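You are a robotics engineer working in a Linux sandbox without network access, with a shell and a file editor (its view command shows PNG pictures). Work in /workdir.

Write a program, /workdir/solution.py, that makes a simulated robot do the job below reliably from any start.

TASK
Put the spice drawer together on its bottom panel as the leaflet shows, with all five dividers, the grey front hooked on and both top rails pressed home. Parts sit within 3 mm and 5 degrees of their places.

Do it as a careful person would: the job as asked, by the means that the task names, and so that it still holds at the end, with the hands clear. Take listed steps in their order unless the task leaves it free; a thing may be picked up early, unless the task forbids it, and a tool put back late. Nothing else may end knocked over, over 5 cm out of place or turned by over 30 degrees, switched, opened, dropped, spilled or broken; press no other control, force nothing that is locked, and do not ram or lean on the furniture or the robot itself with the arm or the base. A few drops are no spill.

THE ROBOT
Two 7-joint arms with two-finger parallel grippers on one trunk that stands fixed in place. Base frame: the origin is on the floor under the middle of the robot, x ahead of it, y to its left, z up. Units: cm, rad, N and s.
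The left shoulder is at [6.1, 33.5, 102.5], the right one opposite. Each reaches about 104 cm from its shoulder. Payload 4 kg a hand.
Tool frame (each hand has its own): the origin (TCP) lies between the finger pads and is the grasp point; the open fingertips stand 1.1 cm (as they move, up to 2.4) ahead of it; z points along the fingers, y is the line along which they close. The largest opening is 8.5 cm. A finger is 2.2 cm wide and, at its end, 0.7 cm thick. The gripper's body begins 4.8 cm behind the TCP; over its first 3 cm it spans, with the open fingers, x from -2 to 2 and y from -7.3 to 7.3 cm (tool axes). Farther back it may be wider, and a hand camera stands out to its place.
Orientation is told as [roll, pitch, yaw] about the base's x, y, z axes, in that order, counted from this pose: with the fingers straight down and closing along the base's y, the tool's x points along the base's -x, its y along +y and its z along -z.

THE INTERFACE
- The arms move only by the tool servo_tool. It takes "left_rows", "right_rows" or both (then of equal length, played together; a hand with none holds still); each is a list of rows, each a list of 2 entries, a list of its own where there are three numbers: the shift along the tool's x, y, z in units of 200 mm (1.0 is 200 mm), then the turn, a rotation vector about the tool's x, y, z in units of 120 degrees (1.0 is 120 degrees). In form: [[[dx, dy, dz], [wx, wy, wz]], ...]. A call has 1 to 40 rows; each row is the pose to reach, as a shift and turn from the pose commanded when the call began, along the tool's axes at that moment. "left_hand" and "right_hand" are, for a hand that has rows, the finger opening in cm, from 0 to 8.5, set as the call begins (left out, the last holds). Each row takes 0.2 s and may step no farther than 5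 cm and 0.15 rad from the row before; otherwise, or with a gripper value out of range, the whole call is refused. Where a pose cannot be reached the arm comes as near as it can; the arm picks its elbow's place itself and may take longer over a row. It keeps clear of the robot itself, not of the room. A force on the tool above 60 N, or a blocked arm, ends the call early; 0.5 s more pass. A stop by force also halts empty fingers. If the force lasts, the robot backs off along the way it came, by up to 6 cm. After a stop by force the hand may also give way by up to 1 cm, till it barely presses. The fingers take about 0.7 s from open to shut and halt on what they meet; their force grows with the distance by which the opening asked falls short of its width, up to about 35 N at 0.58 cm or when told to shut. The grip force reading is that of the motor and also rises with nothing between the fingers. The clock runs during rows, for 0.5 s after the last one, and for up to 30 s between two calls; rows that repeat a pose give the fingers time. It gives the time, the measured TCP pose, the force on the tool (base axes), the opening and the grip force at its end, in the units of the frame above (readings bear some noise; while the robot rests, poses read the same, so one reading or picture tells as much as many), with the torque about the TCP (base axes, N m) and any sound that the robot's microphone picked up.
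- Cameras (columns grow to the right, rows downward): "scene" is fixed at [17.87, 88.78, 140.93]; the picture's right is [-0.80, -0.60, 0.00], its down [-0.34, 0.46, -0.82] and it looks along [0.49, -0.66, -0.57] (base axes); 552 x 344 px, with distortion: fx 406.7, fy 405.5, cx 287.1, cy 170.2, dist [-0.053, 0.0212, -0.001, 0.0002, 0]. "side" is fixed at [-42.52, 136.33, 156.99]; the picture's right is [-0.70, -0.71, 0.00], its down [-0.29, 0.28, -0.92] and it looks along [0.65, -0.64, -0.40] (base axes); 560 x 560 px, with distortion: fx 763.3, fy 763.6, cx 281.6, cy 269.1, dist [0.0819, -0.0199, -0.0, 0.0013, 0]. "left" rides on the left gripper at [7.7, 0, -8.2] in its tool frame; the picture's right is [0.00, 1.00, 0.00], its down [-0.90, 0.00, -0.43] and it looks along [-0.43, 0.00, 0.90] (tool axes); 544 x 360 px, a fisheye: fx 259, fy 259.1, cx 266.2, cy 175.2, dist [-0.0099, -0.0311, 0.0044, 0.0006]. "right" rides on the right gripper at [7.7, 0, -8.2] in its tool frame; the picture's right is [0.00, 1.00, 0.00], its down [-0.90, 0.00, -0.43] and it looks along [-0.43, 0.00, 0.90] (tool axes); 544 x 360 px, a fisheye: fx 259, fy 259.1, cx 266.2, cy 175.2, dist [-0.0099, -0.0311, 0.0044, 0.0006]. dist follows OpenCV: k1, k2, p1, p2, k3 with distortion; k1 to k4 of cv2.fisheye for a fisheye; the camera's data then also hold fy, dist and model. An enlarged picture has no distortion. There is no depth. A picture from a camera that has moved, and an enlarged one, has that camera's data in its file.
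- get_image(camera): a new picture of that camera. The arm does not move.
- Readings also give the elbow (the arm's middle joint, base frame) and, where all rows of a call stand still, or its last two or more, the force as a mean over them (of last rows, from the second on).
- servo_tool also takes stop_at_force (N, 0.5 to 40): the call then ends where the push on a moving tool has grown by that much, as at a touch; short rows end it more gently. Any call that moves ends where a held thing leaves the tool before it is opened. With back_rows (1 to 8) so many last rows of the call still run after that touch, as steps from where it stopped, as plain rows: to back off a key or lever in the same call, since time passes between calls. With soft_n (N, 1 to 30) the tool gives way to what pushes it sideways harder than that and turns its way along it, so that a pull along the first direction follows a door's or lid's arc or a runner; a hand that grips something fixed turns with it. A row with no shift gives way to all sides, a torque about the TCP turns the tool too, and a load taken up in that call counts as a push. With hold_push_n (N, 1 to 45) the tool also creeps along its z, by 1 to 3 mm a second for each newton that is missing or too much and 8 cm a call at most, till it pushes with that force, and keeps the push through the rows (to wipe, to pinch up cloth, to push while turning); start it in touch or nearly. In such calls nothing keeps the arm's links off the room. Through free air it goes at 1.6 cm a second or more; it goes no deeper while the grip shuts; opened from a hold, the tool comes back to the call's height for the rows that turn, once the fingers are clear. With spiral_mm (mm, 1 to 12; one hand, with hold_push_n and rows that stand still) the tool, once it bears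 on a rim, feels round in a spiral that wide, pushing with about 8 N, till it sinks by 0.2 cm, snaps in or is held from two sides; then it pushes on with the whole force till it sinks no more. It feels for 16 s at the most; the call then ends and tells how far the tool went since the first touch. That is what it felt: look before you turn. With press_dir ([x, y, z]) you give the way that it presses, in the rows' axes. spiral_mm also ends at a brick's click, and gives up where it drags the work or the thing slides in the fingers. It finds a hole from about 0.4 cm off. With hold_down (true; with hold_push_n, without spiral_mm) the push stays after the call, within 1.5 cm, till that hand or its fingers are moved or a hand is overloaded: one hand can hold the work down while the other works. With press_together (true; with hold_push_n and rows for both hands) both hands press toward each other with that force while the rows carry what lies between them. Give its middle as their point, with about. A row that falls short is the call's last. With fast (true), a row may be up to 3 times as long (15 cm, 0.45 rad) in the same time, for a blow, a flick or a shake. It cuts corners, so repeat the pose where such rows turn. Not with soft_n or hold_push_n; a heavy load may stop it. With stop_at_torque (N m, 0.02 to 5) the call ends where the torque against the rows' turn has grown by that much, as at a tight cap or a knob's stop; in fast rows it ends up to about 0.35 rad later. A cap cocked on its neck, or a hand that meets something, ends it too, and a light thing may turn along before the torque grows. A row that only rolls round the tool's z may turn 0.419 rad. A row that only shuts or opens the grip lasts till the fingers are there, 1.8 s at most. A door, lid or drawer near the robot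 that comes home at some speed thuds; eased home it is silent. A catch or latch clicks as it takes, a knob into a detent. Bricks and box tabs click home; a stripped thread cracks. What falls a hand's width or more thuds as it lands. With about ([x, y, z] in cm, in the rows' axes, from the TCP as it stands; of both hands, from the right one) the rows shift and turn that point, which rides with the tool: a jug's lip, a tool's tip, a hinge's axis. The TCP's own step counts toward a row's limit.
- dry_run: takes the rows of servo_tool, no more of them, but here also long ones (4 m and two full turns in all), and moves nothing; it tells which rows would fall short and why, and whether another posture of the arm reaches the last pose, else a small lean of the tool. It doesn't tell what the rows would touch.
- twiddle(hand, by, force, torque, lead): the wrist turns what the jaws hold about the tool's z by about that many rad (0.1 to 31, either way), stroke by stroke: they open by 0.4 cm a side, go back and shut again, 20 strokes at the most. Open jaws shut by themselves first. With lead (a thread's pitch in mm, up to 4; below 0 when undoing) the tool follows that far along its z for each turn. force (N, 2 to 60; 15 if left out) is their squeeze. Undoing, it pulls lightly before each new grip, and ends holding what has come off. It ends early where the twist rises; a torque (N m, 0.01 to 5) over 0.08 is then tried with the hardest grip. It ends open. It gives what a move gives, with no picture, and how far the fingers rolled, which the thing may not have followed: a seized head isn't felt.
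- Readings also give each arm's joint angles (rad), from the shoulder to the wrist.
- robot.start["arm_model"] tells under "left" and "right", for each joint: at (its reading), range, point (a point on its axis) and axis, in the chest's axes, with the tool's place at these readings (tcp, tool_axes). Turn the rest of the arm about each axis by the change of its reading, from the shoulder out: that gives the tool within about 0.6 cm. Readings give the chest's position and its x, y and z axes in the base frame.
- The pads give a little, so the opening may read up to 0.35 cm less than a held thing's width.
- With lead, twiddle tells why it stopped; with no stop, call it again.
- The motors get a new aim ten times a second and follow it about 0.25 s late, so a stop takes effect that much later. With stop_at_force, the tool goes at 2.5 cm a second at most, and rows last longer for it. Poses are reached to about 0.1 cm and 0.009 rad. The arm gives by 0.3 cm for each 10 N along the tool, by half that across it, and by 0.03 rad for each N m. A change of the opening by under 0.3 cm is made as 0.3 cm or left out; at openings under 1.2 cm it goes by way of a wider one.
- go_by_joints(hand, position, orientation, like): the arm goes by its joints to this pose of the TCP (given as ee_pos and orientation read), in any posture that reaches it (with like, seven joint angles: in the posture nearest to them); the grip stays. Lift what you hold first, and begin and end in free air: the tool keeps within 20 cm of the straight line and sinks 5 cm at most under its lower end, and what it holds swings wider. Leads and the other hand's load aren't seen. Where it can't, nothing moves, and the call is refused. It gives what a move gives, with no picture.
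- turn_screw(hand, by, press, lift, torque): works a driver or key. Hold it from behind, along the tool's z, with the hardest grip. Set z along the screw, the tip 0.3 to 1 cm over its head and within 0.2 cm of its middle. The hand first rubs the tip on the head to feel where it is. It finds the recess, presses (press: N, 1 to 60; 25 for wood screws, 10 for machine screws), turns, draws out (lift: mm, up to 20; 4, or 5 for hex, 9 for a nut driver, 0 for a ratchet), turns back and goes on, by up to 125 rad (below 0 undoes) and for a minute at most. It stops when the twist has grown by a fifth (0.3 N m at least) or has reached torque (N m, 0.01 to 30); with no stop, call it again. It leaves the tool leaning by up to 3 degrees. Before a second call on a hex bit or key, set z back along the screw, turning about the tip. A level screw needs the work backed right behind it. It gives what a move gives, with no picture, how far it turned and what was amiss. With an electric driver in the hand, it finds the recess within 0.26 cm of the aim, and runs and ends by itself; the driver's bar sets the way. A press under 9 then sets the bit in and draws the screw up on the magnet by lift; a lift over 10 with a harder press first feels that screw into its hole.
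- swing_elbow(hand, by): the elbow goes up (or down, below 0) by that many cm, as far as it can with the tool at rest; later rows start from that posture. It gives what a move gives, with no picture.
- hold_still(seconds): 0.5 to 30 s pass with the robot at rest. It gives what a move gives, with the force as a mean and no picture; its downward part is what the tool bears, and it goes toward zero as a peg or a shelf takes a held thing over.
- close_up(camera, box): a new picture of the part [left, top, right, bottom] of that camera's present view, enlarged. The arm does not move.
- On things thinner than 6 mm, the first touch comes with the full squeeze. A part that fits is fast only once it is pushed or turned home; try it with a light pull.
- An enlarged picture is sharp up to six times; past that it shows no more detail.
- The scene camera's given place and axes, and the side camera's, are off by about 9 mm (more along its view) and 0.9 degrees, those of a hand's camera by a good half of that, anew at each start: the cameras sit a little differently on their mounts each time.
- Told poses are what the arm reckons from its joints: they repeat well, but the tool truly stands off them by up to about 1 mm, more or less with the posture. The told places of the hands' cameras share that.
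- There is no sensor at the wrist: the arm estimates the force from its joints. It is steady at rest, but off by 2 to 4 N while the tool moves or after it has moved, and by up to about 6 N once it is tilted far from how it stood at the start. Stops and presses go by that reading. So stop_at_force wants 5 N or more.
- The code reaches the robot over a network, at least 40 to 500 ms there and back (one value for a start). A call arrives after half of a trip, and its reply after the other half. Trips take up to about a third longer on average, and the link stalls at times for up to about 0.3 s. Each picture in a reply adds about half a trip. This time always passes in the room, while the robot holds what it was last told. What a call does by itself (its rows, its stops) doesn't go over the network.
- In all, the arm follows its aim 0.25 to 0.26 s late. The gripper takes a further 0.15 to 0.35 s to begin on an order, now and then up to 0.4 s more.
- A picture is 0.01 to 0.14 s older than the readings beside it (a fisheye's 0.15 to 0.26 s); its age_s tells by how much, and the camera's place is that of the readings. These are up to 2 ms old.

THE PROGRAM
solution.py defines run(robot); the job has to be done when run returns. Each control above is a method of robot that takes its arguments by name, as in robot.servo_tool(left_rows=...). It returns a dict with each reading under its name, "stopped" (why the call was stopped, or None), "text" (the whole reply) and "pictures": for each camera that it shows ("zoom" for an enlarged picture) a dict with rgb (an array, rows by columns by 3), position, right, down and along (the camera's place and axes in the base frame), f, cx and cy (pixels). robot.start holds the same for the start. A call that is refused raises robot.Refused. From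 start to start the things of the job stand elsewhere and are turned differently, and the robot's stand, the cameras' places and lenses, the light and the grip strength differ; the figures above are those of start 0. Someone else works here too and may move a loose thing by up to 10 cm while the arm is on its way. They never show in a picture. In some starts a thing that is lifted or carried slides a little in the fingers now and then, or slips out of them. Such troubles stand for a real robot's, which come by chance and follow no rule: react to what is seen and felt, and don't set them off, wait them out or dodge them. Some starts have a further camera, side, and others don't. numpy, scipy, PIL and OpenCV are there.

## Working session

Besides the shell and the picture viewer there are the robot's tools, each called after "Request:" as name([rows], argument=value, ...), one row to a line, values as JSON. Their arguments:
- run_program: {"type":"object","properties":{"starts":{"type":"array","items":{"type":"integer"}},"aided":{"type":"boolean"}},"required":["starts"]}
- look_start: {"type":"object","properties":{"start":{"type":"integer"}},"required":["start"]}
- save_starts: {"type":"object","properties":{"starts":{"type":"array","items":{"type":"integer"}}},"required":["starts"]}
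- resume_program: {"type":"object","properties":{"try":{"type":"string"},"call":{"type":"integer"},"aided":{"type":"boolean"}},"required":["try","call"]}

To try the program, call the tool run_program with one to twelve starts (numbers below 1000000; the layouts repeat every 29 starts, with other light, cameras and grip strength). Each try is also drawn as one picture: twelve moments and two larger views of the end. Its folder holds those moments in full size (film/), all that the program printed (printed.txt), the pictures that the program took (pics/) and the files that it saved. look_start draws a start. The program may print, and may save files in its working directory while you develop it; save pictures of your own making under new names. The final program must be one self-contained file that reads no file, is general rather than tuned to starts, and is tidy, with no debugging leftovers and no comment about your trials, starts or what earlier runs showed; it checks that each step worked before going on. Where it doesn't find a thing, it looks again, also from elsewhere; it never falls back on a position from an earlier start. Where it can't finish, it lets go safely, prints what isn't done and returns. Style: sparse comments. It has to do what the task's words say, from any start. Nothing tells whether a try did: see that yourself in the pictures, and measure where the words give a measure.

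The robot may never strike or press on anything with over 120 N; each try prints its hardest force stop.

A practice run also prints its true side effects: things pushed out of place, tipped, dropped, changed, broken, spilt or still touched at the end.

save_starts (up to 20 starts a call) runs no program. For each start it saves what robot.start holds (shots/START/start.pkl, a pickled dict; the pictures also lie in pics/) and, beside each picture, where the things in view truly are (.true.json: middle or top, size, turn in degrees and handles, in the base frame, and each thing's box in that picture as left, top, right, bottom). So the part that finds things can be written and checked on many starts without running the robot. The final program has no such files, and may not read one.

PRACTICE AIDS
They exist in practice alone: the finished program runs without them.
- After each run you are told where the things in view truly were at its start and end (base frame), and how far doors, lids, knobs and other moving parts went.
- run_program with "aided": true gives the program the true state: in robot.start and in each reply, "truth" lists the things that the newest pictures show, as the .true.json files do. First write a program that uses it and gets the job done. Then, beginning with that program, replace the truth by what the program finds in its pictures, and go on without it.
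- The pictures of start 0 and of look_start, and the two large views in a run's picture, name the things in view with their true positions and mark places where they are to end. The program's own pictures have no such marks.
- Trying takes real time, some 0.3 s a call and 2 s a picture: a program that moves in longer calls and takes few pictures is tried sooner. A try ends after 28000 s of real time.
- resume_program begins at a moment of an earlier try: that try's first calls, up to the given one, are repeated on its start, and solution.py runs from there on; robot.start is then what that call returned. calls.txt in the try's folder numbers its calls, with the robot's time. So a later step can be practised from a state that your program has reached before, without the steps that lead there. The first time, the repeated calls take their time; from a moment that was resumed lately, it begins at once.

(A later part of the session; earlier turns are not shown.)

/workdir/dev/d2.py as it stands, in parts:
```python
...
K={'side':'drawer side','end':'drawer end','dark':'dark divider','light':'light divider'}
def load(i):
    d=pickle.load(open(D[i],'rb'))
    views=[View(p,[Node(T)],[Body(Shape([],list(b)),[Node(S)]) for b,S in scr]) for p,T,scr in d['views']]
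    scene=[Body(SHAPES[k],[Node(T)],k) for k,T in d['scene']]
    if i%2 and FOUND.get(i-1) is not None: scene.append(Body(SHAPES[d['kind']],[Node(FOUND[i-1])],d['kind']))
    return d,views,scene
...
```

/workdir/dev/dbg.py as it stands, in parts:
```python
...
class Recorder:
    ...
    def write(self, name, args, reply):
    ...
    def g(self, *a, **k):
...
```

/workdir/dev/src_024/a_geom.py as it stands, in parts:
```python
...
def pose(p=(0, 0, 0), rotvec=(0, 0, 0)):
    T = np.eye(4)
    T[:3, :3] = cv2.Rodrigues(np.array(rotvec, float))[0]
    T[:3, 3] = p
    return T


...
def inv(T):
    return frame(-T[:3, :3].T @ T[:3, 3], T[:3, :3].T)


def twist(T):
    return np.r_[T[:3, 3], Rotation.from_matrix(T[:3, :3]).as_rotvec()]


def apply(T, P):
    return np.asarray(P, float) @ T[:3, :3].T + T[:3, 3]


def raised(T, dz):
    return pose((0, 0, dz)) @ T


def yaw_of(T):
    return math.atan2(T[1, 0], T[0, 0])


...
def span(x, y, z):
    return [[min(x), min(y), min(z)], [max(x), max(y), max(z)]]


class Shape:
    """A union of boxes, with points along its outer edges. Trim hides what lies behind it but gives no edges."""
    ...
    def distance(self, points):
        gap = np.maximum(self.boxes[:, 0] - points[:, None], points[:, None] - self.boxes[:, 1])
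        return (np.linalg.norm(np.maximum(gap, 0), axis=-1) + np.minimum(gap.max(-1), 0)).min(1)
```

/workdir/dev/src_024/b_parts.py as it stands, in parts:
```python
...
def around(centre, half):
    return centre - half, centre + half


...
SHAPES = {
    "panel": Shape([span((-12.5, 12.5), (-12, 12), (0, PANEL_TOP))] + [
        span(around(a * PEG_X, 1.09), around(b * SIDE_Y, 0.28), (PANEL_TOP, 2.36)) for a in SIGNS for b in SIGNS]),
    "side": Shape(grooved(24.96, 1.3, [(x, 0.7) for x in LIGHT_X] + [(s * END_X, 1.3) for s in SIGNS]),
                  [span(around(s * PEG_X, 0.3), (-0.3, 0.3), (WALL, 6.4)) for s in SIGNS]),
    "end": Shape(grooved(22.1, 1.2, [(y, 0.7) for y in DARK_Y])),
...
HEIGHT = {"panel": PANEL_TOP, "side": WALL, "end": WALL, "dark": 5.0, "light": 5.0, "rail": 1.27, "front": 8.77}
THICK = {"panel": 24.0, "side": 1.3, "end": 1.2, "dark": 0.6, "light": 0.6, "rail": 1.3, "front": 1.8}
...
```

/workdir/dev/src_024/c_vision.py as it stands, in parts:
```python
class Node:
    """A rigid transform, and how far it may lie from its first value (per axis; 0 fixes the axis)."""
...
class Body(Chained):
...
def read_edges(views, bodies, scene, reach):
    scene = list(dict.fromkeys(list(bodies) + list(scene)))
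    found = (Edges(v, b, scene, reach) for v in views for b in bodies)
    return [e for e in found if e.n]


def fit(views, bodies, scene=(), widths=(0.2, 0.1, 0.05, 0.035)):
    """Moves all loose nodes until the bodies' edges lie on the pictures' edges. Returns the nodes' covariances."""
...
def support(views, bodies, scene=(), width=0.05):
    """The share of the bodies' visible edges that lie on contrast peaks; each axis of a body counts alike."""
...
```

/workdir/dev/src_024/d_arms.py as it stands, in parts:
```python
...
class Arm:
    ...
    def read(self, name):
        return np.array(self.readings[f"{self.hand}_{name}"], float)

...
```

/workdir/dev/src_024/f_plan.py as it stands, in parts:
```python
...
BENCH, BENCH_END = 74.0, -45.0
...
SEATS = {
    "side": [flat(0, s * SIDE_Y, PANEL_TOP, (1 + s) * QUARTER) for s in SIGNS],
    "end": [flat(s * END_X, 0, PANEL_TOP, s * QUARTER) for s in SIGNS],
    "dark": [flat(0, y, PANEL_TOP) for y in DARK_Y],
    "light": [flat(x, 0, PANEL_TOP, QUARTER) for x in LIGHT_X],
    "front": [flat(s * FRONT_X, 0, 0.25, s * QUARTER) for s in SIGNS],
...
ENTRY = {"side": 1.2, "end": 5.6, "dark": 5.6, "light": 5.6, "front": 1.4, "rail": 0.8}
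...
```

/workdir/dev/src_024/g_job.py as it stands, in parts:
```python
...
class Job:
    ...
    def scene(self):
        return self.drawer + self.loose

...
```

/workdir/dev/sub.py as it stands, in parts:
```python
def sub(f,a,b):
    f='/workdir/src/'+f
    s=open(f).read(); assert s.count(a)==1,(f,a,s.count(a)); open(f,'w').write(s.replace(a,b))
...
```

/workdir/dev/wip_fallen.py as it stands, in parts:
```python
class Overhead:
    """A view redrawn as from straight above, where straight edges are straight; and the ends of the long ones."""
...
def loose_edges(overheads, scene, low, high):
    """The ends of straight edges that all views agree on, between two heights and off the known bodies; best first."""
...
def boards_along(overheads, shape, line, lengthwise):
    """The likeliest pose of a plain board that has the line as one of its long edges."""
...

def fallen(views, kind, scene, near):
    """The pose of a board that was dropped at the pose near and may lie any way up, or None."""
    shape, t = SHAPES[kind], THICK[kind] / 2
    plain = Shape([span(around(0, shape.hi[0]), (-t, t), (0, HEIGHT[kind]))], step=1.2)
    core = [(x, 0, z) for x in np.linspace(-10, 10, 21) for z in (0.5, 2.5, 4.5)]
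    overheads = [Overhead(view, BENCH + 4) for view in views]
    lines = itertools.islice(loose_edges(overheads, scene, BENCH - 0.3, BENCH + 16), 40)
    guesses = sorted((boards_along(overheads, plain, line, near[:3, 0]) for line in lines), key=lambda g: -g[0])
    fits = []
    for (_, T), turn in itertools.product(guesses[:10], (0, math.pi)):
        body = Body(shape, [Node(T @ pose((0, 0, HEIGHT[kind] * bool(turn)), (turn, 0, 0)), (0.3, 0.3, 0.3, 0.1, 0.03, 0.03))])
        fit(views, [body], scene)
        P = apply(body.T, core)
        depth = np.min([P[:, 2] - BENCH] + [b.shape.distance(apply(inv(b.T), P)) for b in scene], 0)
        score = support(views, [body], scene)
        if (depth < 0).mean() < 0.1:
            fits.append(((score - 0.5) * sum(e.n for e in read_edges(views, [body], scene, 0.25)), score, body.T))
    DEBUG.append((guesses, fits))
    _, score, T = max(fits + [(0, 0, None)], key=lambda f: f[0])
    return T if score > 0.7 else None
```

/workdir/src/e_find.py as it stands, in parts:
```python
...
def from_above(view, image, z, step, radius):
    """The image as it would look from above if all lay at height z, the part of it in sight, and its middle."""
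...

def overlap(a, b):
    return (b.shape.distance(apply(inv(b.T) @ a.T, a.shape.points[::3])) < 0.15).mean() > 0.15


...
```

View /workdir/runs/025_start133/film.png

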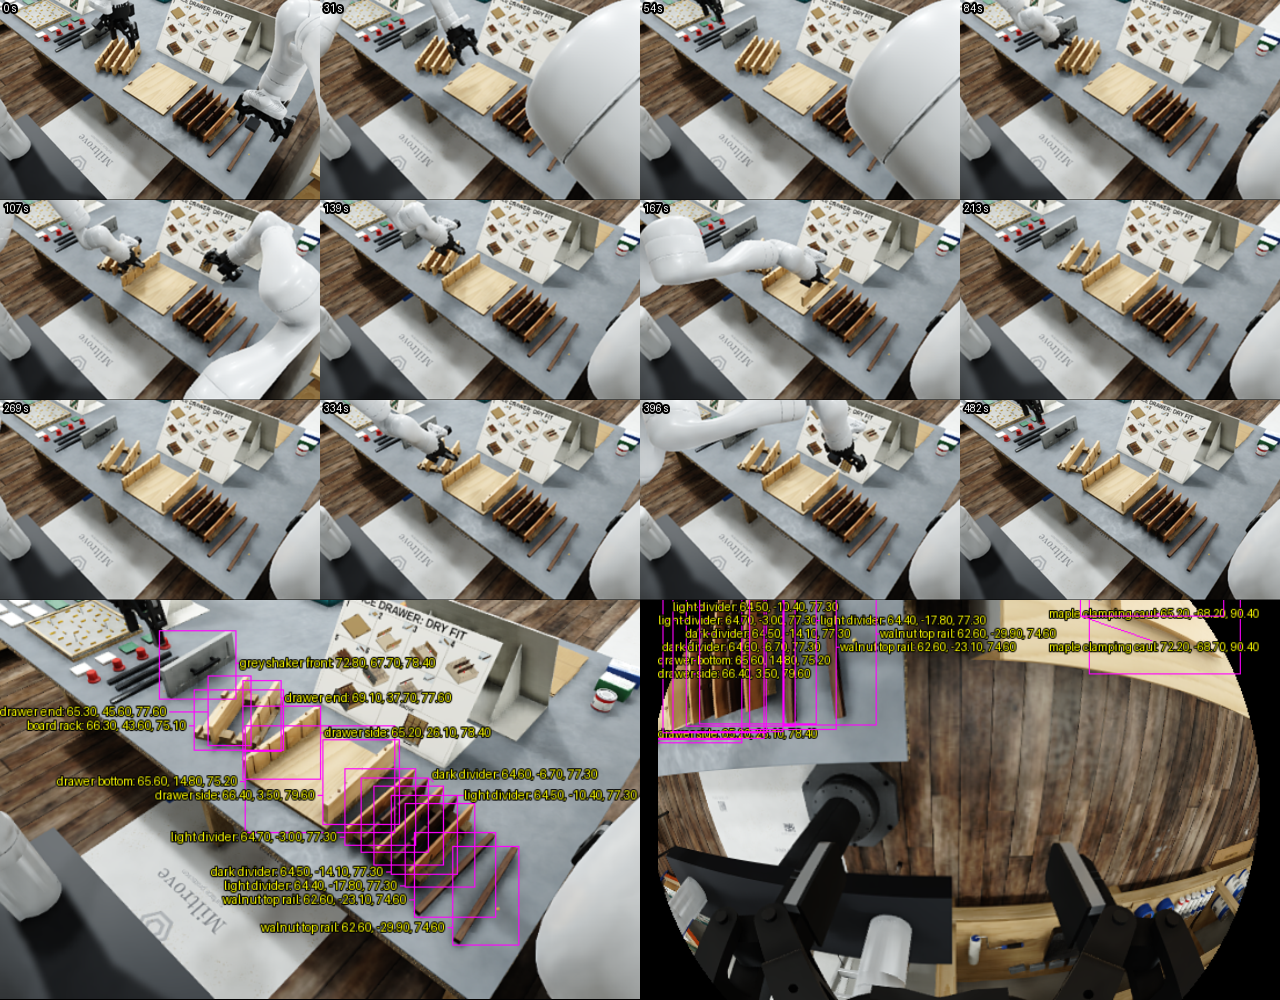

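View /workdir/runs/025_start135/film.png

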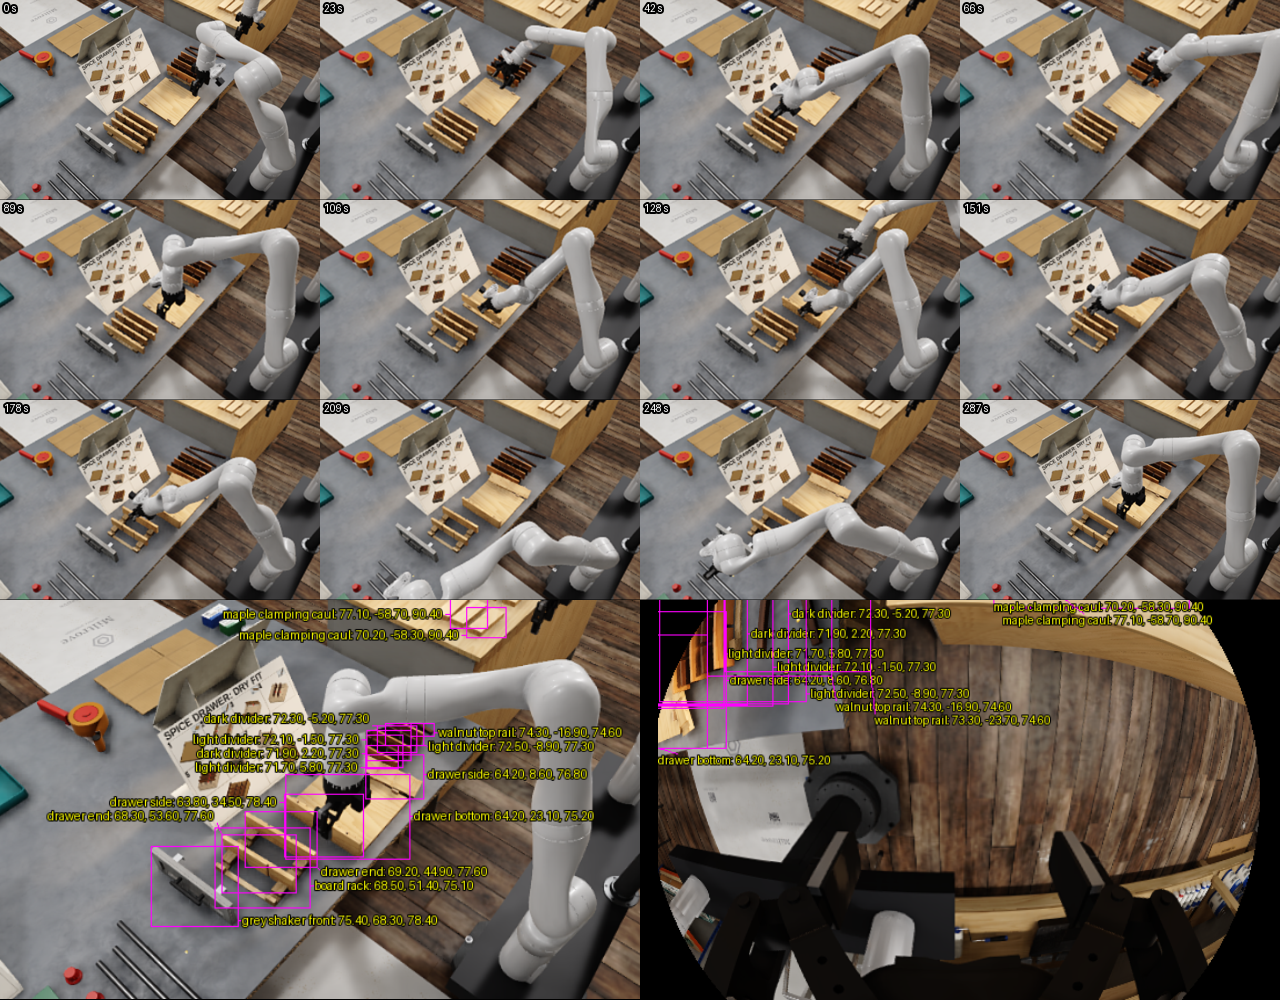

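```bash
cd /workdir && cat dev/slips.py | head -30; python3 dev/slips.py '0[12]*' 2>&1 | cut -c1-200 | tail -40; cat dev/drop.py dev/x7.py dev/d2.py
```

```text
import pickle,glob,sys,numpy as np
for f in sorted(sum((glob.glob(f'/workdir/runs/{a}_start*/log.pkl') for a in sys.argv[1:]),[])):
    L=[]
    with open(f,'rb') as h:
        while True:
            try: n,a,r=pickle.load(h)
            except Exception: break
            if isinstance(r,dict): r.pop('pictures',None)
            L.append((n,a,r))
    for i,(n,a,r) in enumerate(L):
        if isinstance(r,dict) and r['stopped'] and 'left the tool' in r['stopped']:
            h='right' if 'right_rows' in a or a.get('hand')=='right' else 'left'
            if r[h+'_grip_width']>0.3: continue
            j=max(k for k in range(i) if L[k][1].get(h+'_hand')==0)
            g=L[j][2]
            print(f.split('/')[-2],i,'held',g[h+'_grip_width'],'moved',np.round(np.array(r[h+'_ee_pos'])-g[h+'_ee_pos'],1),r['stopped'][:18],[l for l in r['text'].splitlines() if l.startswith('heard')])
016_start102 99 held 1.2 moved [ 0.  -0.   2.5] stopped in row 4 ( []
017_start101 195 held 0.61 moved [-1.2  6.7  9.8] stopped in row 5 ( []
017_start106 167 held 0.59 moved [-8.8 25.   9.7] stopped in row 10  []
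017_start111 268 held 0.6 moved [-1.4  3.6  9.7] stopped in row 5 ( []
023_start101 464 held 1.29 moved [0.  0.1 2.6] stopped in row 4 ( []
023_start112 70 held 1.29 moved [ -2.9 -19.1   3.6] stopped in row 12  []
023_start119 289 held 0.6 moved [-0.   0.1  2.5] stopped in row 4 ( []
025_start133 80 held 1.33 moved [ -1.  -36.3  10.3] stopped in row 3 ( []
025_start135 87 held 1.32 moved [ -3.8 -37.3   8.1] stopped in row 15  []

# development only: let parts fall in mid-carry
DROP = {'armed': None, 'at': None}
_play = Arm.play
def play(self, rows, grip=None, **o):
    if DROP['armed'] is not None and self.load and len(rows) > 6:
        k = 2 + int(DROP['armed'] * (len(rows) - 4)); DROP['armed'] = None
        load, self.load = self.load, None
        _play(self, rows[:k])
        DROP['at'] = self.T @ load.chain[1].T
        log(f"  DROP {load.kind} at {_desc(DROP['at'])} row {k}/{len(rows)}")
        _play(self, rows[k:k + 3], THICK[load.kind] + 0.7)
        self.load = load
        return _play(self, [self.aim] * 4, 0)
    return _play(self, rows, grip, **o)
Arm.play = play

def _run(robot):
    job = Job(robot)
    rng = np.random.default_rng(int(abs(robot.start['left_ee_pos'][0] * 1000 + robot.start['pictures']['left']['rgb'].sum())))
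    stage = rng.choice(['side', 'end', 'dark', 'light'])
    fit_next = job.fit_next
    class Stop(Exception): pass
    def fn(kind):
        if kind != stage: return fit_next(kind)
        kinds = {'side': ['side', 'side'], 'end': ['end', 'end'], 'dark': ['dark', 'dark'], 'light': ['light', 'light']}[kind]
        f0 = rng.uniform(0, 1)
        for i, kind in enumerate(kinds):
            move = job.plan(kind); arm, part = move.arm, move.part
            job.park(arm.other)
            try:
                job.fly(arm, arm.drawn_in(raised(part.T @ move.grasp, 9), 71), grip=THICK[kind] + 1.8)
                job.confirm(part, arm.look()); job.take(arm, part, move.grasp)
                DROP['armed'] = (f0 + 0.5 * i) % 1
                job.fit_part(arm, inv(job.base.T) @ move.goal)
            except Slipped as e: pass
            arm.move(raised(arm.aim, 4))
            x, y = DROP['at'][:2, 3]; views = []
            for dx, dy in ((-5, -9), (5, -9), (5, 9), (-5, 9)):
                v = job.view_from(arm, hand_pose((x + dx - 8, y + dy, BENCH + 24), 0, 0.5))
                views.append((v.picture, v.T, [(b.shape.boxes, b.T) for b in v.screens]))
            log('  TRUE', _true(job, [kind]))
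            pickle.dump(dict(kind=kind, at=DROP['at'], home=part.home, views=views, truth=robot.truth, racks=[b.T for b in job.racks],
                             scene=[(b.kind, b.T) for b in job.scene], placed=len(job.placed), q=arm.q, hand=arm.hand), open(f'drop{i}.pkl', 'wb'))
        raise Stop
    job.fit_next = fn
    try: job.assemble()
    except Stop: print('stage', stage)
import glob,pickle,sys,time
for f in sorted(glob.glob('/workdir/src/[a-z]_*.py')): exec(compile(open(f).read(),f,'exec'))
np.set_printoptions(precision=2,suppress=True,linewidth=200)
D=sorted(glob.glob('/workdir/runs/024_*/drop*.pkl'),key=lambda f:(int(f.split('start')[1].split('/')[0]),f))
K={'side':'drawer side','end':'drawer end','dark':'dark divider','light':'light divider'}
def load(i):
    d=pickle.load(open(D[i],'rb'))
    views=[View(p,[Node(T)],[Body(Shape([],list(b)),[Node(S)]) for b,S in scr]) for p,T,scr in d['views']]
    scene=[Body(SHAPES[k],[Node(T)],k) for k,T in d['scene']]
    if i%2 and FOUND.get(i-1) is not None: scene.append(Body(SHAPES[d['kind']],[Node(FOUND[i-1])],d['kind']))
    return d,views,scene
try: FOUND=pickle.load(open('/tmp/found.pkl','rb'))
except Exception: FOUND={}
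if sys.argv[0].endswith('d2.py'):
  ims=[]
  for i in [int(a) for a in sys.argv[1:]] or [i for i in range(24) if i!=19]:
    d,views,scene=load(i); DEBUG=[]; t0=time.time()
    T=fallen(views,d['kind'],scene,d['at']); FOUND[i]=T
    g,fits=DEBUG[0]; fits.sort(key=lambda f:-f[0])
    s=f"{i} {d['kind']} {time.time()-t0:.0f}s g {np.array([x[0] for x in g[:4]])} n{len(g)} f {[(int(a),round(b,2)) for a,b,_ in fits[:4]]}"
    im=views[0].rgb[:,:,::-1].astype(np.uint8).copy()
    if fits:
        T=fits[0][2]; c=apply(T,(0,0,HEIGHT[d['kind']]/2)); t=min([t for t in d['truth'] if t['name']==K[d['kind']]],key=lambda t:np.linalg.norm(t['centre']-c))
        s+=f" err {c-t['centre']} tilt {math.degrees(math.acos(T[2,2])):.0f}/{t['tilt']}"
        for e in read_edges([views[0]],[Body(SHAPES[d['kind']],[Node(T)])],scene,0.25):
            for uv in e.uv: cv2.circle(im,tuple(uv.round().astype(int)),1,(0,255,0),-1)
    im=im[:300,100:480].copy(); cv2.putText(im,str(i),(5,18),0,0.6,(0,255,255),2); ims.append(im)
    print(s,flush=True)
  pickle.dump(FOUND,open('/tmp/found.pkl','wb'))
  ims+=[ims[0]*0]*(-len(ims)%4); cv2.imwrite('/workdir/view/m.png',np.vstack([np.hstack(ims[r:r+4]) for r in range(0,len(ims),4)]))
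```

```bash
cd /workdir && cat dev/sub.py && cat dev/xp.py | head -30 && cat dev/wip_fallen.py >> src/e_find.py && python3 - <<'E'
exec(open('/workdir/dev/sub.py').read())
f='/workdir/src/e_find.py'
s=open(f).read()
i=s.index('def fallen(')
s=s[:i]+'''def fallen(views, kind, scene, guesses):
    """The pose of a part that may lie any way up, or None. The first of the guesses is where it was dropped."""
    shape, t = SHAPES[kind], THICK[kind] / 2
    plain = Shape([span(around(0, shape.hi[0]), (-t, t), (0, HEIGHT[kind]))], step=1.2)
    overheads = [Overhead(view, BENCH + 4) for view in views]
    lines = itertools.islice(loose_edges(overheads, scene, BENCH - 0.3, BENCH + 16), 60)
    boards = sorted((boards_along(overheads, plain, line, guesses[0][:3, 0]) for line in lines), key=lambda b: -b[0])
    boards = [T for _, T in boards if not buried(kind, T, scene)][:10]
    fits = [(0, None)]
    for T in guesses[1:] + boards + [T @ pose((0, 0, HEIGHT[kind]), (math.pi, 0, 0)) for T in boards]:
        body = Body(shape, [Node(T, (0.3, 0.3, 0.3, 0.1, 0.03, 0.03))])
        fit(views, [body], scene)
        if not buried(kind, body.T, scene):
            seen = sum(e.n for e in read_edges(views, [body], scene, 0.25))
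            fits.append(((support(views, [body], scene) - 0.72) * seen, body.T))
            DEBUG.append((fits[-1][0], support(views, [body], scene), body.T))
    evidence, T = max(fits, key=lambda f: f[0])
    return T if evidence > 15 else None
'''
s=s.replace('''def overlap(a, b):
    return (b.shape.distance(apply(inv(b.T) @ a.T, a.shape.points[::3])) < 0.15).mean() > 0.15
''','''def buried(kind, T, scene):
    """Whether a part at T would lie within the bench or other bodies."""
    P = apply(T, [(x, 0, z * HEIGHT[kind]) for x in range(-10, 11) for z in (0.2, 0.5, 0.8)])
    return (np.min([P[:, 2] - BENCH] + [b.shape.distance(apply(inv(b.T), P)) for b in scene], 0) < 0.1).mean() > 0.2
''')
open(f,'w').write(s)
s=open('/workdir/dev/d2.py').read()
s=s.replace("T=fallen(views,d['kind'],scene,d['at']); FOUND[i]=T","T=fallen(views,d['kind'],scene,[d['at'],d['home']]+[raised(scene[0].T@q,h) for q in SEATS[d['kind']] for h in (0,ENTRY[d['kind']])]); FOUND[i]=T")
s=s.replace("g,fits=DEBUG[0];","fits=DEBUG;").replace("g {np.array([x[0] for x in g[:4]])} n{len(g)} ","")
open('/workdir/dev/d2.py','w').write(s)
E
rm -f /tmp/found.pkl; python3 dev/d2.py
```

```text
def sub(f,a,b):
    f='/workdir/src/'+f
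    s=open(f).read(); assert s.count(a)==1,(f,a,s.count(a)); open(f,'w').write(s.replace(a,b))
def cut(f,a,b,new):
    f='/workdir/src/'+f
    s=open(f).read(); i=s.index(a); j=s.index(b,i) if b else len(s); open(f,'w').write(s[:i]+new+s[j:])

class Live(BaseException):
    pass

def resumed(robot, folder, n):
    """Replays the log with the present sources up to call n, and gives the job as it stands then."""
    _OUT[0] = open('/dev/null', 'w')
    R = Recorder(None, f'/workdir/runs/{folder}/log.pkl', n, record=False)
    job = Job(R)
    try: job.assemble()
    except EndOfLog as e: print('replay:', e)
    R.robot, R.n, R.past, R.Refused = robot, n, [], robot.Refused
    R.file = open('log.pkl', 'wb')
    _OUT[0] = sys.stdout
    return job, R

def save(name, view):
    cv2.imwrite(name + '.png', view.rgb[:, :, ::-1].astype(np.uint8))
0 end 9s f [(115, 0.94), (115, 0.94), (114, 0.94), (114, 0.94)] err [0.11 0.07 0.04] tilt 0/0
1 end 10s f [(101, 0.95), (101, 0.95), (100, 0.94), (100, 0.94)] err [ 0.07 -0.01 -0.02] tilt 22/22
2 dark 8s f [(109, 0.94), (105, 0.93), (105, 0.93), (12, 0.75)] err [0.06 0.05 0.04] tilt 90/90
3 dark 8s f [(9, 0.75), (-18, 0.69), (-24, 0.68), (-55, 0.62)] err [  0.16 -14.81  -1.56] tilt 63/51
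4 side 10s f [(159, 0.96), (159, 0.96), (159, 0.96), (-18, 0.65)] err [-0.03 -0.15 -0.4 ] tilt 1/0
5 side 11s f [(91, 0.89), (-30, 0.65), (-51, 0.65), (-123, 0.44)] err [-0.02  0.11 -0.28] tilt 27/27
6 end 9s f [(112, 0.98), (112, 0.98), (112, 0.98), (111, 0.98)] err [0.01 0.   0.  ] tilt 0/0
7 end 8s f [(68, 0.86), (-47, 0.6), (-47, 0.59), (-62, 0.58)] err [0.08 0.02 0.06] tilt 0/0
8 end 11s f [(62, 0.85), (61, 0.85), (60, 0.84), (49, 0.86)] err [-0.01  0.01  0.11] tilt 90/90
9 end 9s f [(37, 0.8), (16, 0.75), (-21, 0.66), (-22, 0.64)] err [-0.01  0.32  0.04] tilt 7/5
10 dark 7s f [(4, 0.75), (0, 0.72), (0, 0.72), (-1, 0.72)] err [-0.18  2.17 -1.73] tilt 140/0
11 dark 7s f [(110, 0.95), (110, 0.95), (110, 0.95), (109, 0.95)] err [ 0.12  0.04 -0.  ] tilt 98/97
12 dark 7s f [(94, 0.9), (93, 0.9), (93, 0.9), (92, 0.9)] err [ 0.1   0.07 -0.03] tilt 17/17
13 dark 7s f [(90, 0.96), (90, 0.95), (43, 0.82), (29, 0.79)] err [0.1  0.09 0.13] tilt 89/90
14 side 9s f [(26, 0.79), (22, 0.78), (19, 0.77), (17, 0.77)] err [-0.03  0.37 -0.01] tilt 84/83
15 side 11s f [(59, 0.86), (58, 0.86), (58, 0.86), (57, 0.86)] err [-0.51 -0.07  0.05] tilt 89/89
16 light 7s f [(46, 0.84), (46, 0.84), (45, 0.84), (42, 0.83)] err [0.04 0.06 0.44] tilt 58/59
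17 light 8s f [(50, 0.88), (49, 0.91), (43, 0.89), (27, 0.82)] err [-0.16 -0.91  0.17] tilt 23/0
18 end 9s f [(51, 0.82), (47, 0.81), (30, 0.81), (29, 0.81)] err [0.03 0.02 0.08] tilt 90/90
20 light 6s f [(80, 0.92), (77, 0.91), (43, 0.84), (42, 0.84)] err [0.08 0.04 0.07] tilt 91/90
21 light 9s f [(88, 0.88), (87, 0.88), (86, 0.88), (86, 0.88)] err [0.07 0.08 0.11] tilt 90/91
22 light 6s f [(90, 0.95), (89, 0.95), (32, 0.8), (10, 0.74)] err [ 0.08 -0.02  0.11] tilt 91/90
23 light 8s f [(100, 0.95), (100, 0.95), (100, 0.95), (100, 0.95)] err [ 0.03 -0.03  0.09] tilt 2/2
```

```bash
cd /workdir && cat > dev/d3.py <<'E'
import sys
a=sys.argv[1:]; sys.argv=['x']
exec(open('/workdir/dev/d2.py').read())
rows=[]
for i in map(int,a):
    d,views,scene=load(i); DEBUG=[]
    T=fallen(views,d['kind'],scene,[d['at'],d['home']]+[raised(scene[0].T@q,h) for q in SEATS[d['kind']] for h in (0,ENTRY[d['kind']])])
    print(i,d['kind'],'at',d['at'][:3,3],[ (t['centre'],t['yaw'],t['tilt']) for t in d['truth'] if t['name']==K[d['kind']]])
    for e,s,S in sorted(DEBUG,key=lambda f:-f[0])[:5]: print('   ',int(e),round(s,2),apply(S,(0,0,HEIGHT[d['kind']]/2)),twist(S)[3:])
    ims=[]
    for v in views:
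        im=cv2.resize(v.rgb[:,:,::-1].astype(np.uint8),None,fx=1.5,fy=1.5,interpolation=cv2.INTER_CUBIC)
        if T is not None and v in views[::2]:
            for e in read_edges([v],[Body(SHAPES[d['kind']],[Node(T)])],scene,0.25):
                for uv in e.uv: cv2.circle(im,tuple((uv*1.5+.25).round().astype(int)),1,(0,255,0),-1)
        ims.append(im[:420,170:650])
    rows.append(np.hstack(ims))
cv2.imwrite('/workdir/view/m.png',np.vstack(rows))
E
python3 dev/d3.py 3 10 17
```

```text
3 dark at [64.26 -6.82 84.53] [([63.2, 25.6, 78.4], 170.0, 90), ([64.1, -1.0, 77.7], -89.0, 51)]
    9 0.75 [ 64.26 -15.81  76.14] [-1.1  -0.01  0.03]
    -18 0.69 [63.95 -0.79 78.91] [ 2.32  0.06 -0.07]
    -24 0.68 [63.91 -0.79 78.86] [-0.82  0.06  0.05]
    -55 0.62 [63.28 -0.72 79.22] [-0.9  -0.03 -0.01]
    -59 0.61 [63.9  -0.44 78.02] [ 2.33 -0.03  0.04]
10 dark at [62.59 -1.81 84.54] [([60.0, 0.7, 80.5], -96.0, 81), ([62.3, -12.5, 77.3], -96.0, 0)]
    4 0.75 [ 62.12 -10.33  75.57] [-0.16 -2.94  1.06]
    0 0.72 [ 62.21 -16.12  77.43] [0.17 3.14 0.  ]
    0 0.72 [ 62.24 -16.12  77.42] [0.17 3.14 0.  ]
    -1 0.72 [ 62.22 -16.12  77.41] [0.17 3.13 0.  ]
    -1 0.72 [ 62.21 -16.12  77.41] [0.17 3.13 0.  ]
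17 light at [65.65 24.21 84.43] [([72.5, 1.0, 77.3], -89.0, 4), ([65.6, 24.3, 77.7], -91.0, 0), ([68.2, 4.5, 77.7], -94.0, 59)]
    50 0.88 [65.44 23.39 77.87] [-0.39 -0.   -0.02]
    49 0.91 [65.64 26.88 79.71] [-1.26  0.01 -0.01]
    43 0.89 [65.65 26.87 79.68] [-1.26  0.02 -0.01]
    27 0.82 [65.59 24.39 77.69] [ 0.01 -0.   -0.02]
    27 0.88 [65.63 26.87 79.41] [ 1.82 -0.01 -0.01]
```

View /workdir/view/m.png

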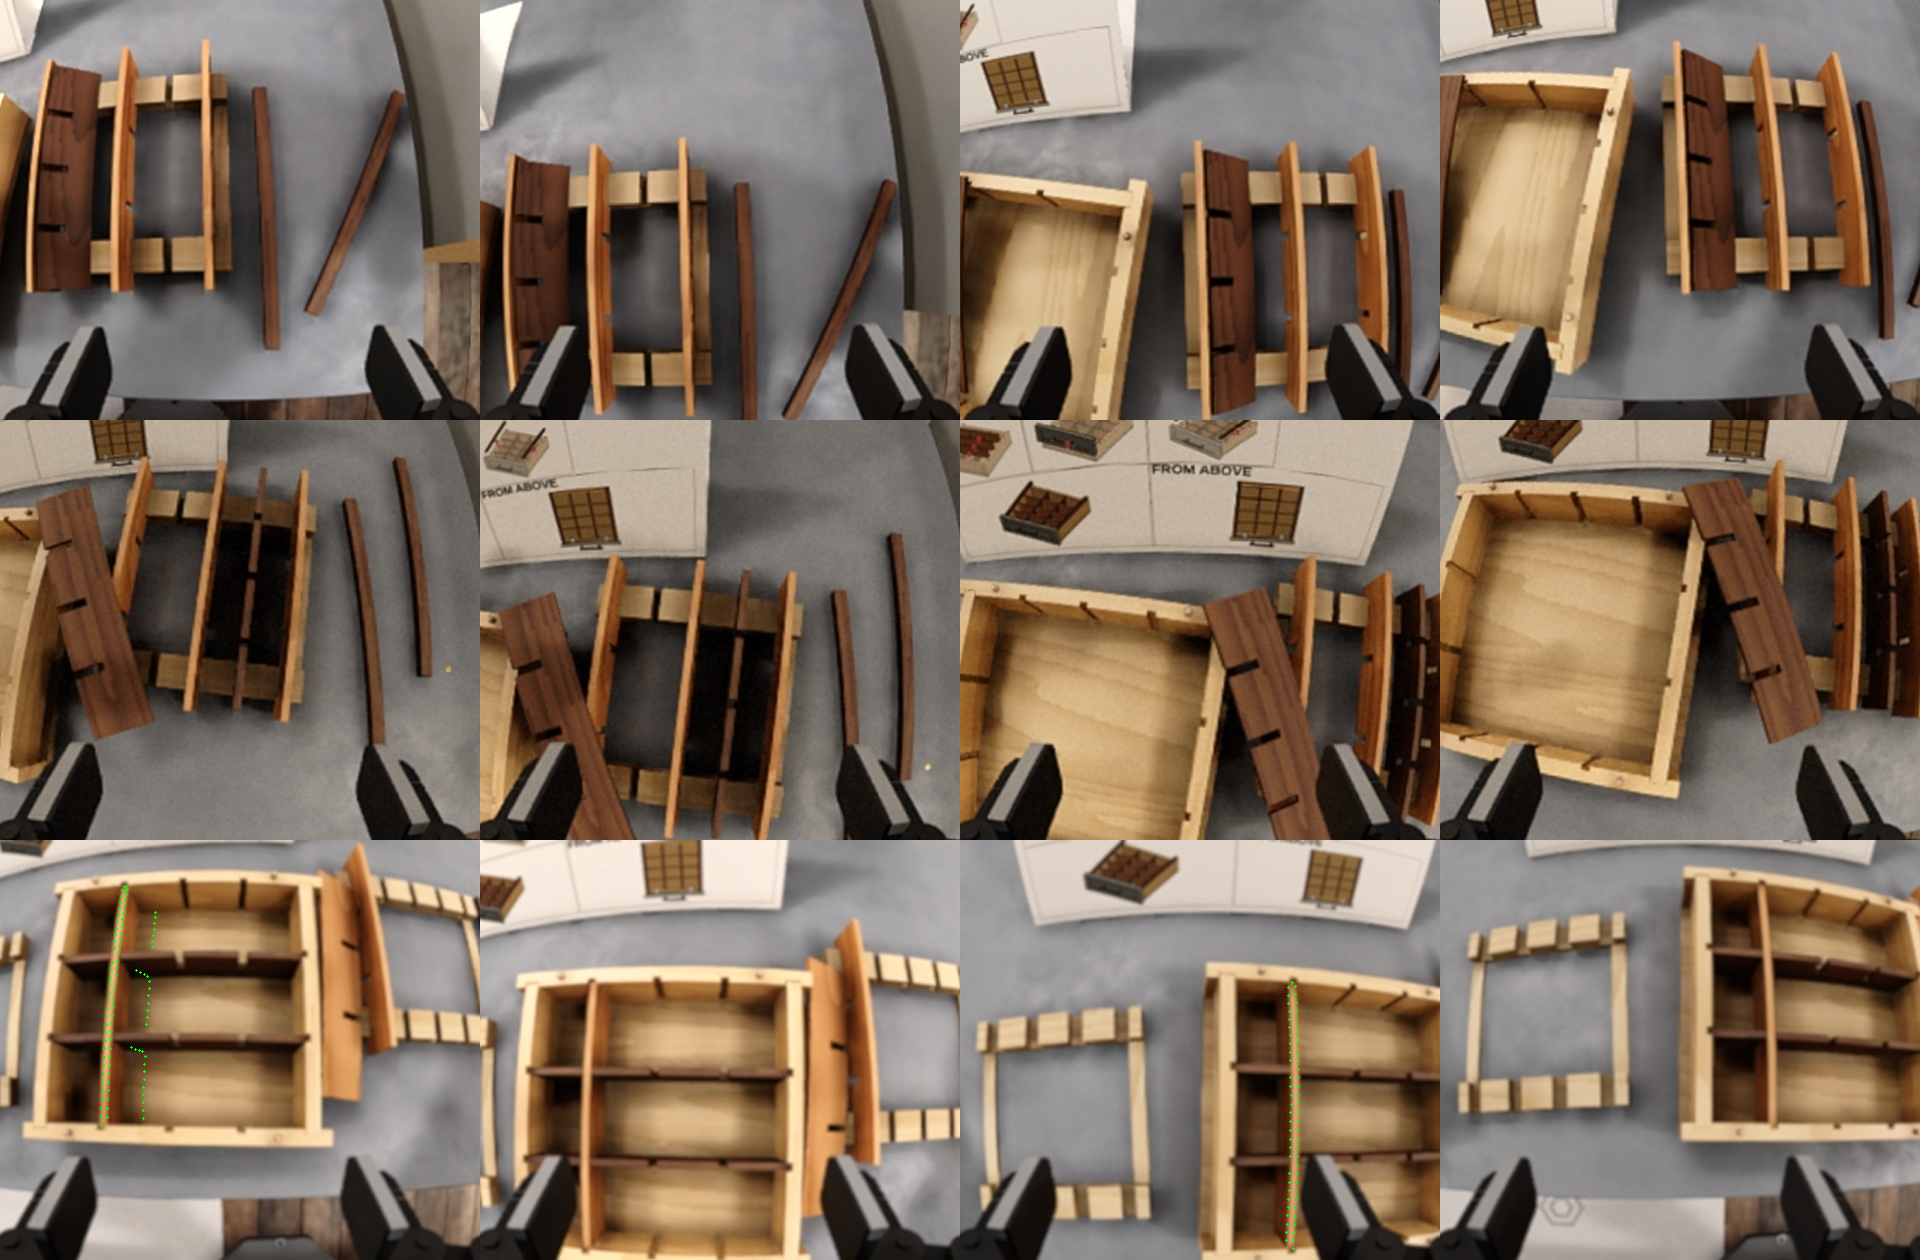

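```bash
cd /workdir && cat > dev/d4.py <<'E'
import sys
a=sys.argv[1:]; sys.argv=['x']
exec(open('/workdir/dev/d2.py').read())
for i in map(int,a):
    d,views,scene=load(i); kind=d['kind']
    print(i,kind,[ (t['centre'],t['yaw'],t['tilt']) for t in d['truth'] if t['name']==K[d['kind']]], d['at'][:3,0])
    shape, t = SHAPES[kind], THICK[kind] / 2
    plain = Shape([span(around(0, shape.hi[0]), (-t, t), (0, HEIGHT[kind]))], step=1.2)
    ov=[Overhead(v,BENCH+4) for v in views]
    L=list(itertools.islice(loose_edges(ov,scene,BENCH-0.3,BENCH+16),60))
    for l in L[:24]:
        s,T=boards_along(ov,plain,l,d['at'][:3,0])
        print('  ',l[0].round(1),l[1].round(1),round(s,2),apply(T,(0,0,2.5)).round(1),round(math.degrees(math.acos(T[2,2]))),buried(kind,T,scene))
E
python3 dev/d4.py 10 3
```

```text
10 dark [([60.0, 0.7, 80.5], -96.0, 81), ([62.3, -12.5, 77.3], -96.0, 0)] [-0.99 -0.11  0.  ]
   [76.  -2.6 75. ] [77.2 32.2 74.2] 0.89 [78.  14.7 72.5] 154 True
   [76.5 -3.3 74.1] [77.2 29.2 74.1] 0.93 [78.4 13.1 72.1] 150 True
   [76.2 -3.2 74.5] [77.3 29.3 74. ] 0.92 [78.2 13.  72.2] 150 True
   [76.  -2.6 75. ] [76.9 31.7 74.7] 0.85 [77.8 14.5 72.7] 154 True
   [76.2 -2.7 74.5] [77.1 32.1 74.3] 0.86 [78.  14.6 72.3] 154 True
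   [ 51.5 -14.7  79.7] [ 72.3 -16.9  79.9] 1.15 [ 62.2 -16.3  77.3] 178 False
   [ 51.6 -14.6  80.1] [ 72.3 -16.9  79.9] 1.21 [ 62.3 -16.2  77.5] 178 False
   [ 51.9 -14.5  81. ] [ 72.  -16.7  80.9] 1.25 [ 61.5 -15.4  78.4] 178 False
   [ 48.6 -21.5  78.1] [ 72.5 -22.4  75.4] 0.76 [ 60.7 -23.6  74.8] 146 True
   [71.2 -9.5 80.8] [56.6 -7.9 80.9] 1.01 [62.3 -8.6 78.4] 175 True
   [ 51.2 -14.8  79. ] [ 72.4 -17.   79.6] 1.09 [ 62.4 -16.5  76.9] 174 False
   [ 48.8 -24.   75.3] [ 72.5 -22.4  75.3] 0.73 [ 60.5 -24.3  73. ] 147 True
   [ 49.3 -15.4  73.8] [ 74.4 -18.2  73.9] 0.96 [ 61.5 -16.9  76.4] 3 False
   [ 53.4 -14.   85.1] [ 72.3 -16.9  79.9] 0.9 [ 62.1 -16.2  80.2] 160 False
   [ 73.5 -13.6  73.8] [ 55.2 -11.5  74.2] 0.85 [ 62.7 -10.6  75.9] 38 False
   [ 48.3 -23.7  75.6] [ 72.3 -22.2  75.6] 0.67 [ 60.6 -24.4  73.6] 150 True
   [ 75.6 -13.7  74.1] [ 55.3 -11.5  74.3] 0.85 [ 66.6 -11.2  76.2] 31 False
   [ 52.6 -13.8  86.2] [ 70.5 -16.4  82. ] 0.81 [ 60.9 -16.4  82.1] 138 False
   [ 73.2 -13.1  74.6] [ 55.2 -11.6  74.1] 0.99 [ 62.1 -10.4  76.1] 38 False
   [ 48.4 -22.8  76.7] [ 71.7 -21.2  76.7] 0.73 [ 60.2 -23.6  74.8] 147 True
   [ 53.  -14.2  83.9] [ 72.3 -16.9  79.9] 0.86 [ 62.2 -16.3  79.6] 163 False
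   [ 57.7 -24.5  75.3] [ 72.9 -23.5  75.3] 0.66 [ 64.3 -26.2  76.7] 51 False
   [71.8 23.2 81.6] [67.9  6.8 86.9] 0.83 [69.2 14.4 81.9] 162 True
   [ 74.6 -13.5  73.8] [ 51.5 -11.   73.8] 0.83 [ 63.4 -10.6  75.7] 34 False
3 dark [([63.2, 25.6, 78.4], 170.0, 90), ([64.1, -1.0, 77.7], -89.0, 51)] [1.   0.01 0.  ]
   [80.7  8.5 74.5] [80.2 35.5 74.7] 1.07 [81.7 22.5 72.5] 143 True
   [80.9  8.6 74.2] [80.3 35.7 74.6] 1.06 [81.8 22.6 72.2] 143 True
   [80.3  8.4 75.1] [79.9 33.2 75.1] 1.03 [81.2 21.  72.8] 147 True
   [74.5  2.  78.7] [53.4  1.5 78.8] 1.16 [64.1 -0.4 77.5] 127 True
   [74.2  1.5 80.9] [54.1  1.  80.8] 1.08 [63.8 -0.5 79. ] 131 False
   [54.2  1.5 79.8] [73.7  2.  79.8] 1.22 [64.1 -0.3 78.4] 131 True
   [ 53.1 -19.8  75.1] [ 73.1 -19.3  75. ] 0.74 [ 62.6 -19.2  72.6] 178 True
   [81.   8.6 74.1] [79.  32.1 76.3] 0.86 [81.2 21.3 73.1] 143 True
   [ 52.9 -20.1  74.7] [ 73.  -19.2  75.2] 0.74 [ 62.7 -20.1  72.5] 162 True
   [ 74.2 -13.3  80.7] [ 58.1 -13.7  80.8] 0.99 [ 64.7 -13.6  78.2] 174 True
   [54.3 -6.6 80.7] [69.8 -6.2 80.7] 1.07 [64.2 -6.2 78.2] 175 True
   [53.3  1.5 78.4] [72.9  2.  78.7] 1.15 [64.2 -0.6 77.6] 120 True
   [74.7  1.4 79.4] [54.4  1.  81.7] 1.2 [63.8 -0.9 79.3] 130 False
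   [ 75.4 -13.7  80.2] [ 57.1 -14.2  80.2] 0.96 [ 65.  -13.8  77.7] 179 True
   [53.9  2.7 77.8] [70.9  3.  77.9] 0.73 [63.1  1.7 80.1] 21 False
   [ 54.7 -18.5  75.4] [ 73.  -18.2  74.8] 0.85 [ 62.7 -19.3  72.8] 165 True
   [ 51.9 -22.   75.7] [ 68.7 -29.9  75.7] 0.91 [ 60.4 -26.9  73.3] 155 True
   [ 66.4 -29.2  73.8] [ 51.8 -22.4  74. ] 0.98 [ 60.5 -27.9  71.7] 155 True
   [ 51.7 -22.6  74.9] [ 65.  -28.9  74.9] 1.03 [ 60.5 -27.6  72.5] 155 True
   [52.5  1.4 77.7] [76.   2.1 78. ] 1.04 [63.9 -0.7 77.1] 113 True
   [75.8  3.2 76.9] [54.5  2.7 76.7] 0.67 [65.6  2.6 74.3] 165 True
   [ 52.  -21.8  76. ] [ 68.9 -30.7  74.9] 0.88 [ 60.4 -27.1  73. ] 155 True
   [ 48.4 -20.   75.1] [ 72.9 -18.9  75.6] 0.69 [ 60.1 -20.3  72.9] 155 True
   [54.9  2.7 76.3] [69.3  3.1 76.6] 0.9 [63.7  1.8 78.7] 21 False
```

```bash
cd /workdir && cat > dev/d5.py <<'E'
import sys
a=sys.argv[1:]; sys.argv=['x']
exec(open('/workdir/dev/d2.py').read())
d,views,scene=load(int(a[0]))
ov=[Overhead(v,BENCH+4) for v in views]
ims=[]
for v,o in zip(views,ov):
    print(o.eye,len(o.ends))
    im,seen,m=from_above(v,v.rgb,BENCH+4,0.1,30); im=(im*(0.4+0.6*seen[...,None]))[:,:,::-1].astype(np.uint8).copy()
    for p,q in o.ends:
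        cv2.line(im,tuple(((p-o.corner)[:2]*10).round().astype(int)),tuple(((q-o.corner)[:2]*10).round().astype(int)),(0,255,0),1)
    ims.append(im)
cv2.imwrite('/workdir/view/m.png',np.vstack([np.hstack(ims[:2]),np.hstack(ims[2:])]))
for b in scene: print(b.kind,b.T[:3,3],yaw_of(b.T))
E
python3 dev/d5.py 10
```

```text
[ 52.13 -10.86 109.09] 147
[ 62.19 -10.92 109.12] 116
[ 62.11   7.15 109.08] 236
[ 52.11   7.1  109.07] 200
panel [58.8  17.16 74.01] 1.4163470334711326
side [70.05 15.43 75.21] 1.4161520283586593
side [47.58 18.91 75.21] -1.7257046903599083
end [57.13  6.38 75.21] -0.15460796341616492
end [60.45 27.95 75.21] 2.9875136534887443
light [62.69 -8.77 74.82] 3.034212356087764
light [63.45 -1.45 74.81] 3.0344724495440496
dark [ 62.35 -12.44  74.81] 3.0354096945548195
light [59.71 47.5  74.78] 0.059975349614202374
front [62.49 68.25 74.02] 2.9819260482491505
```

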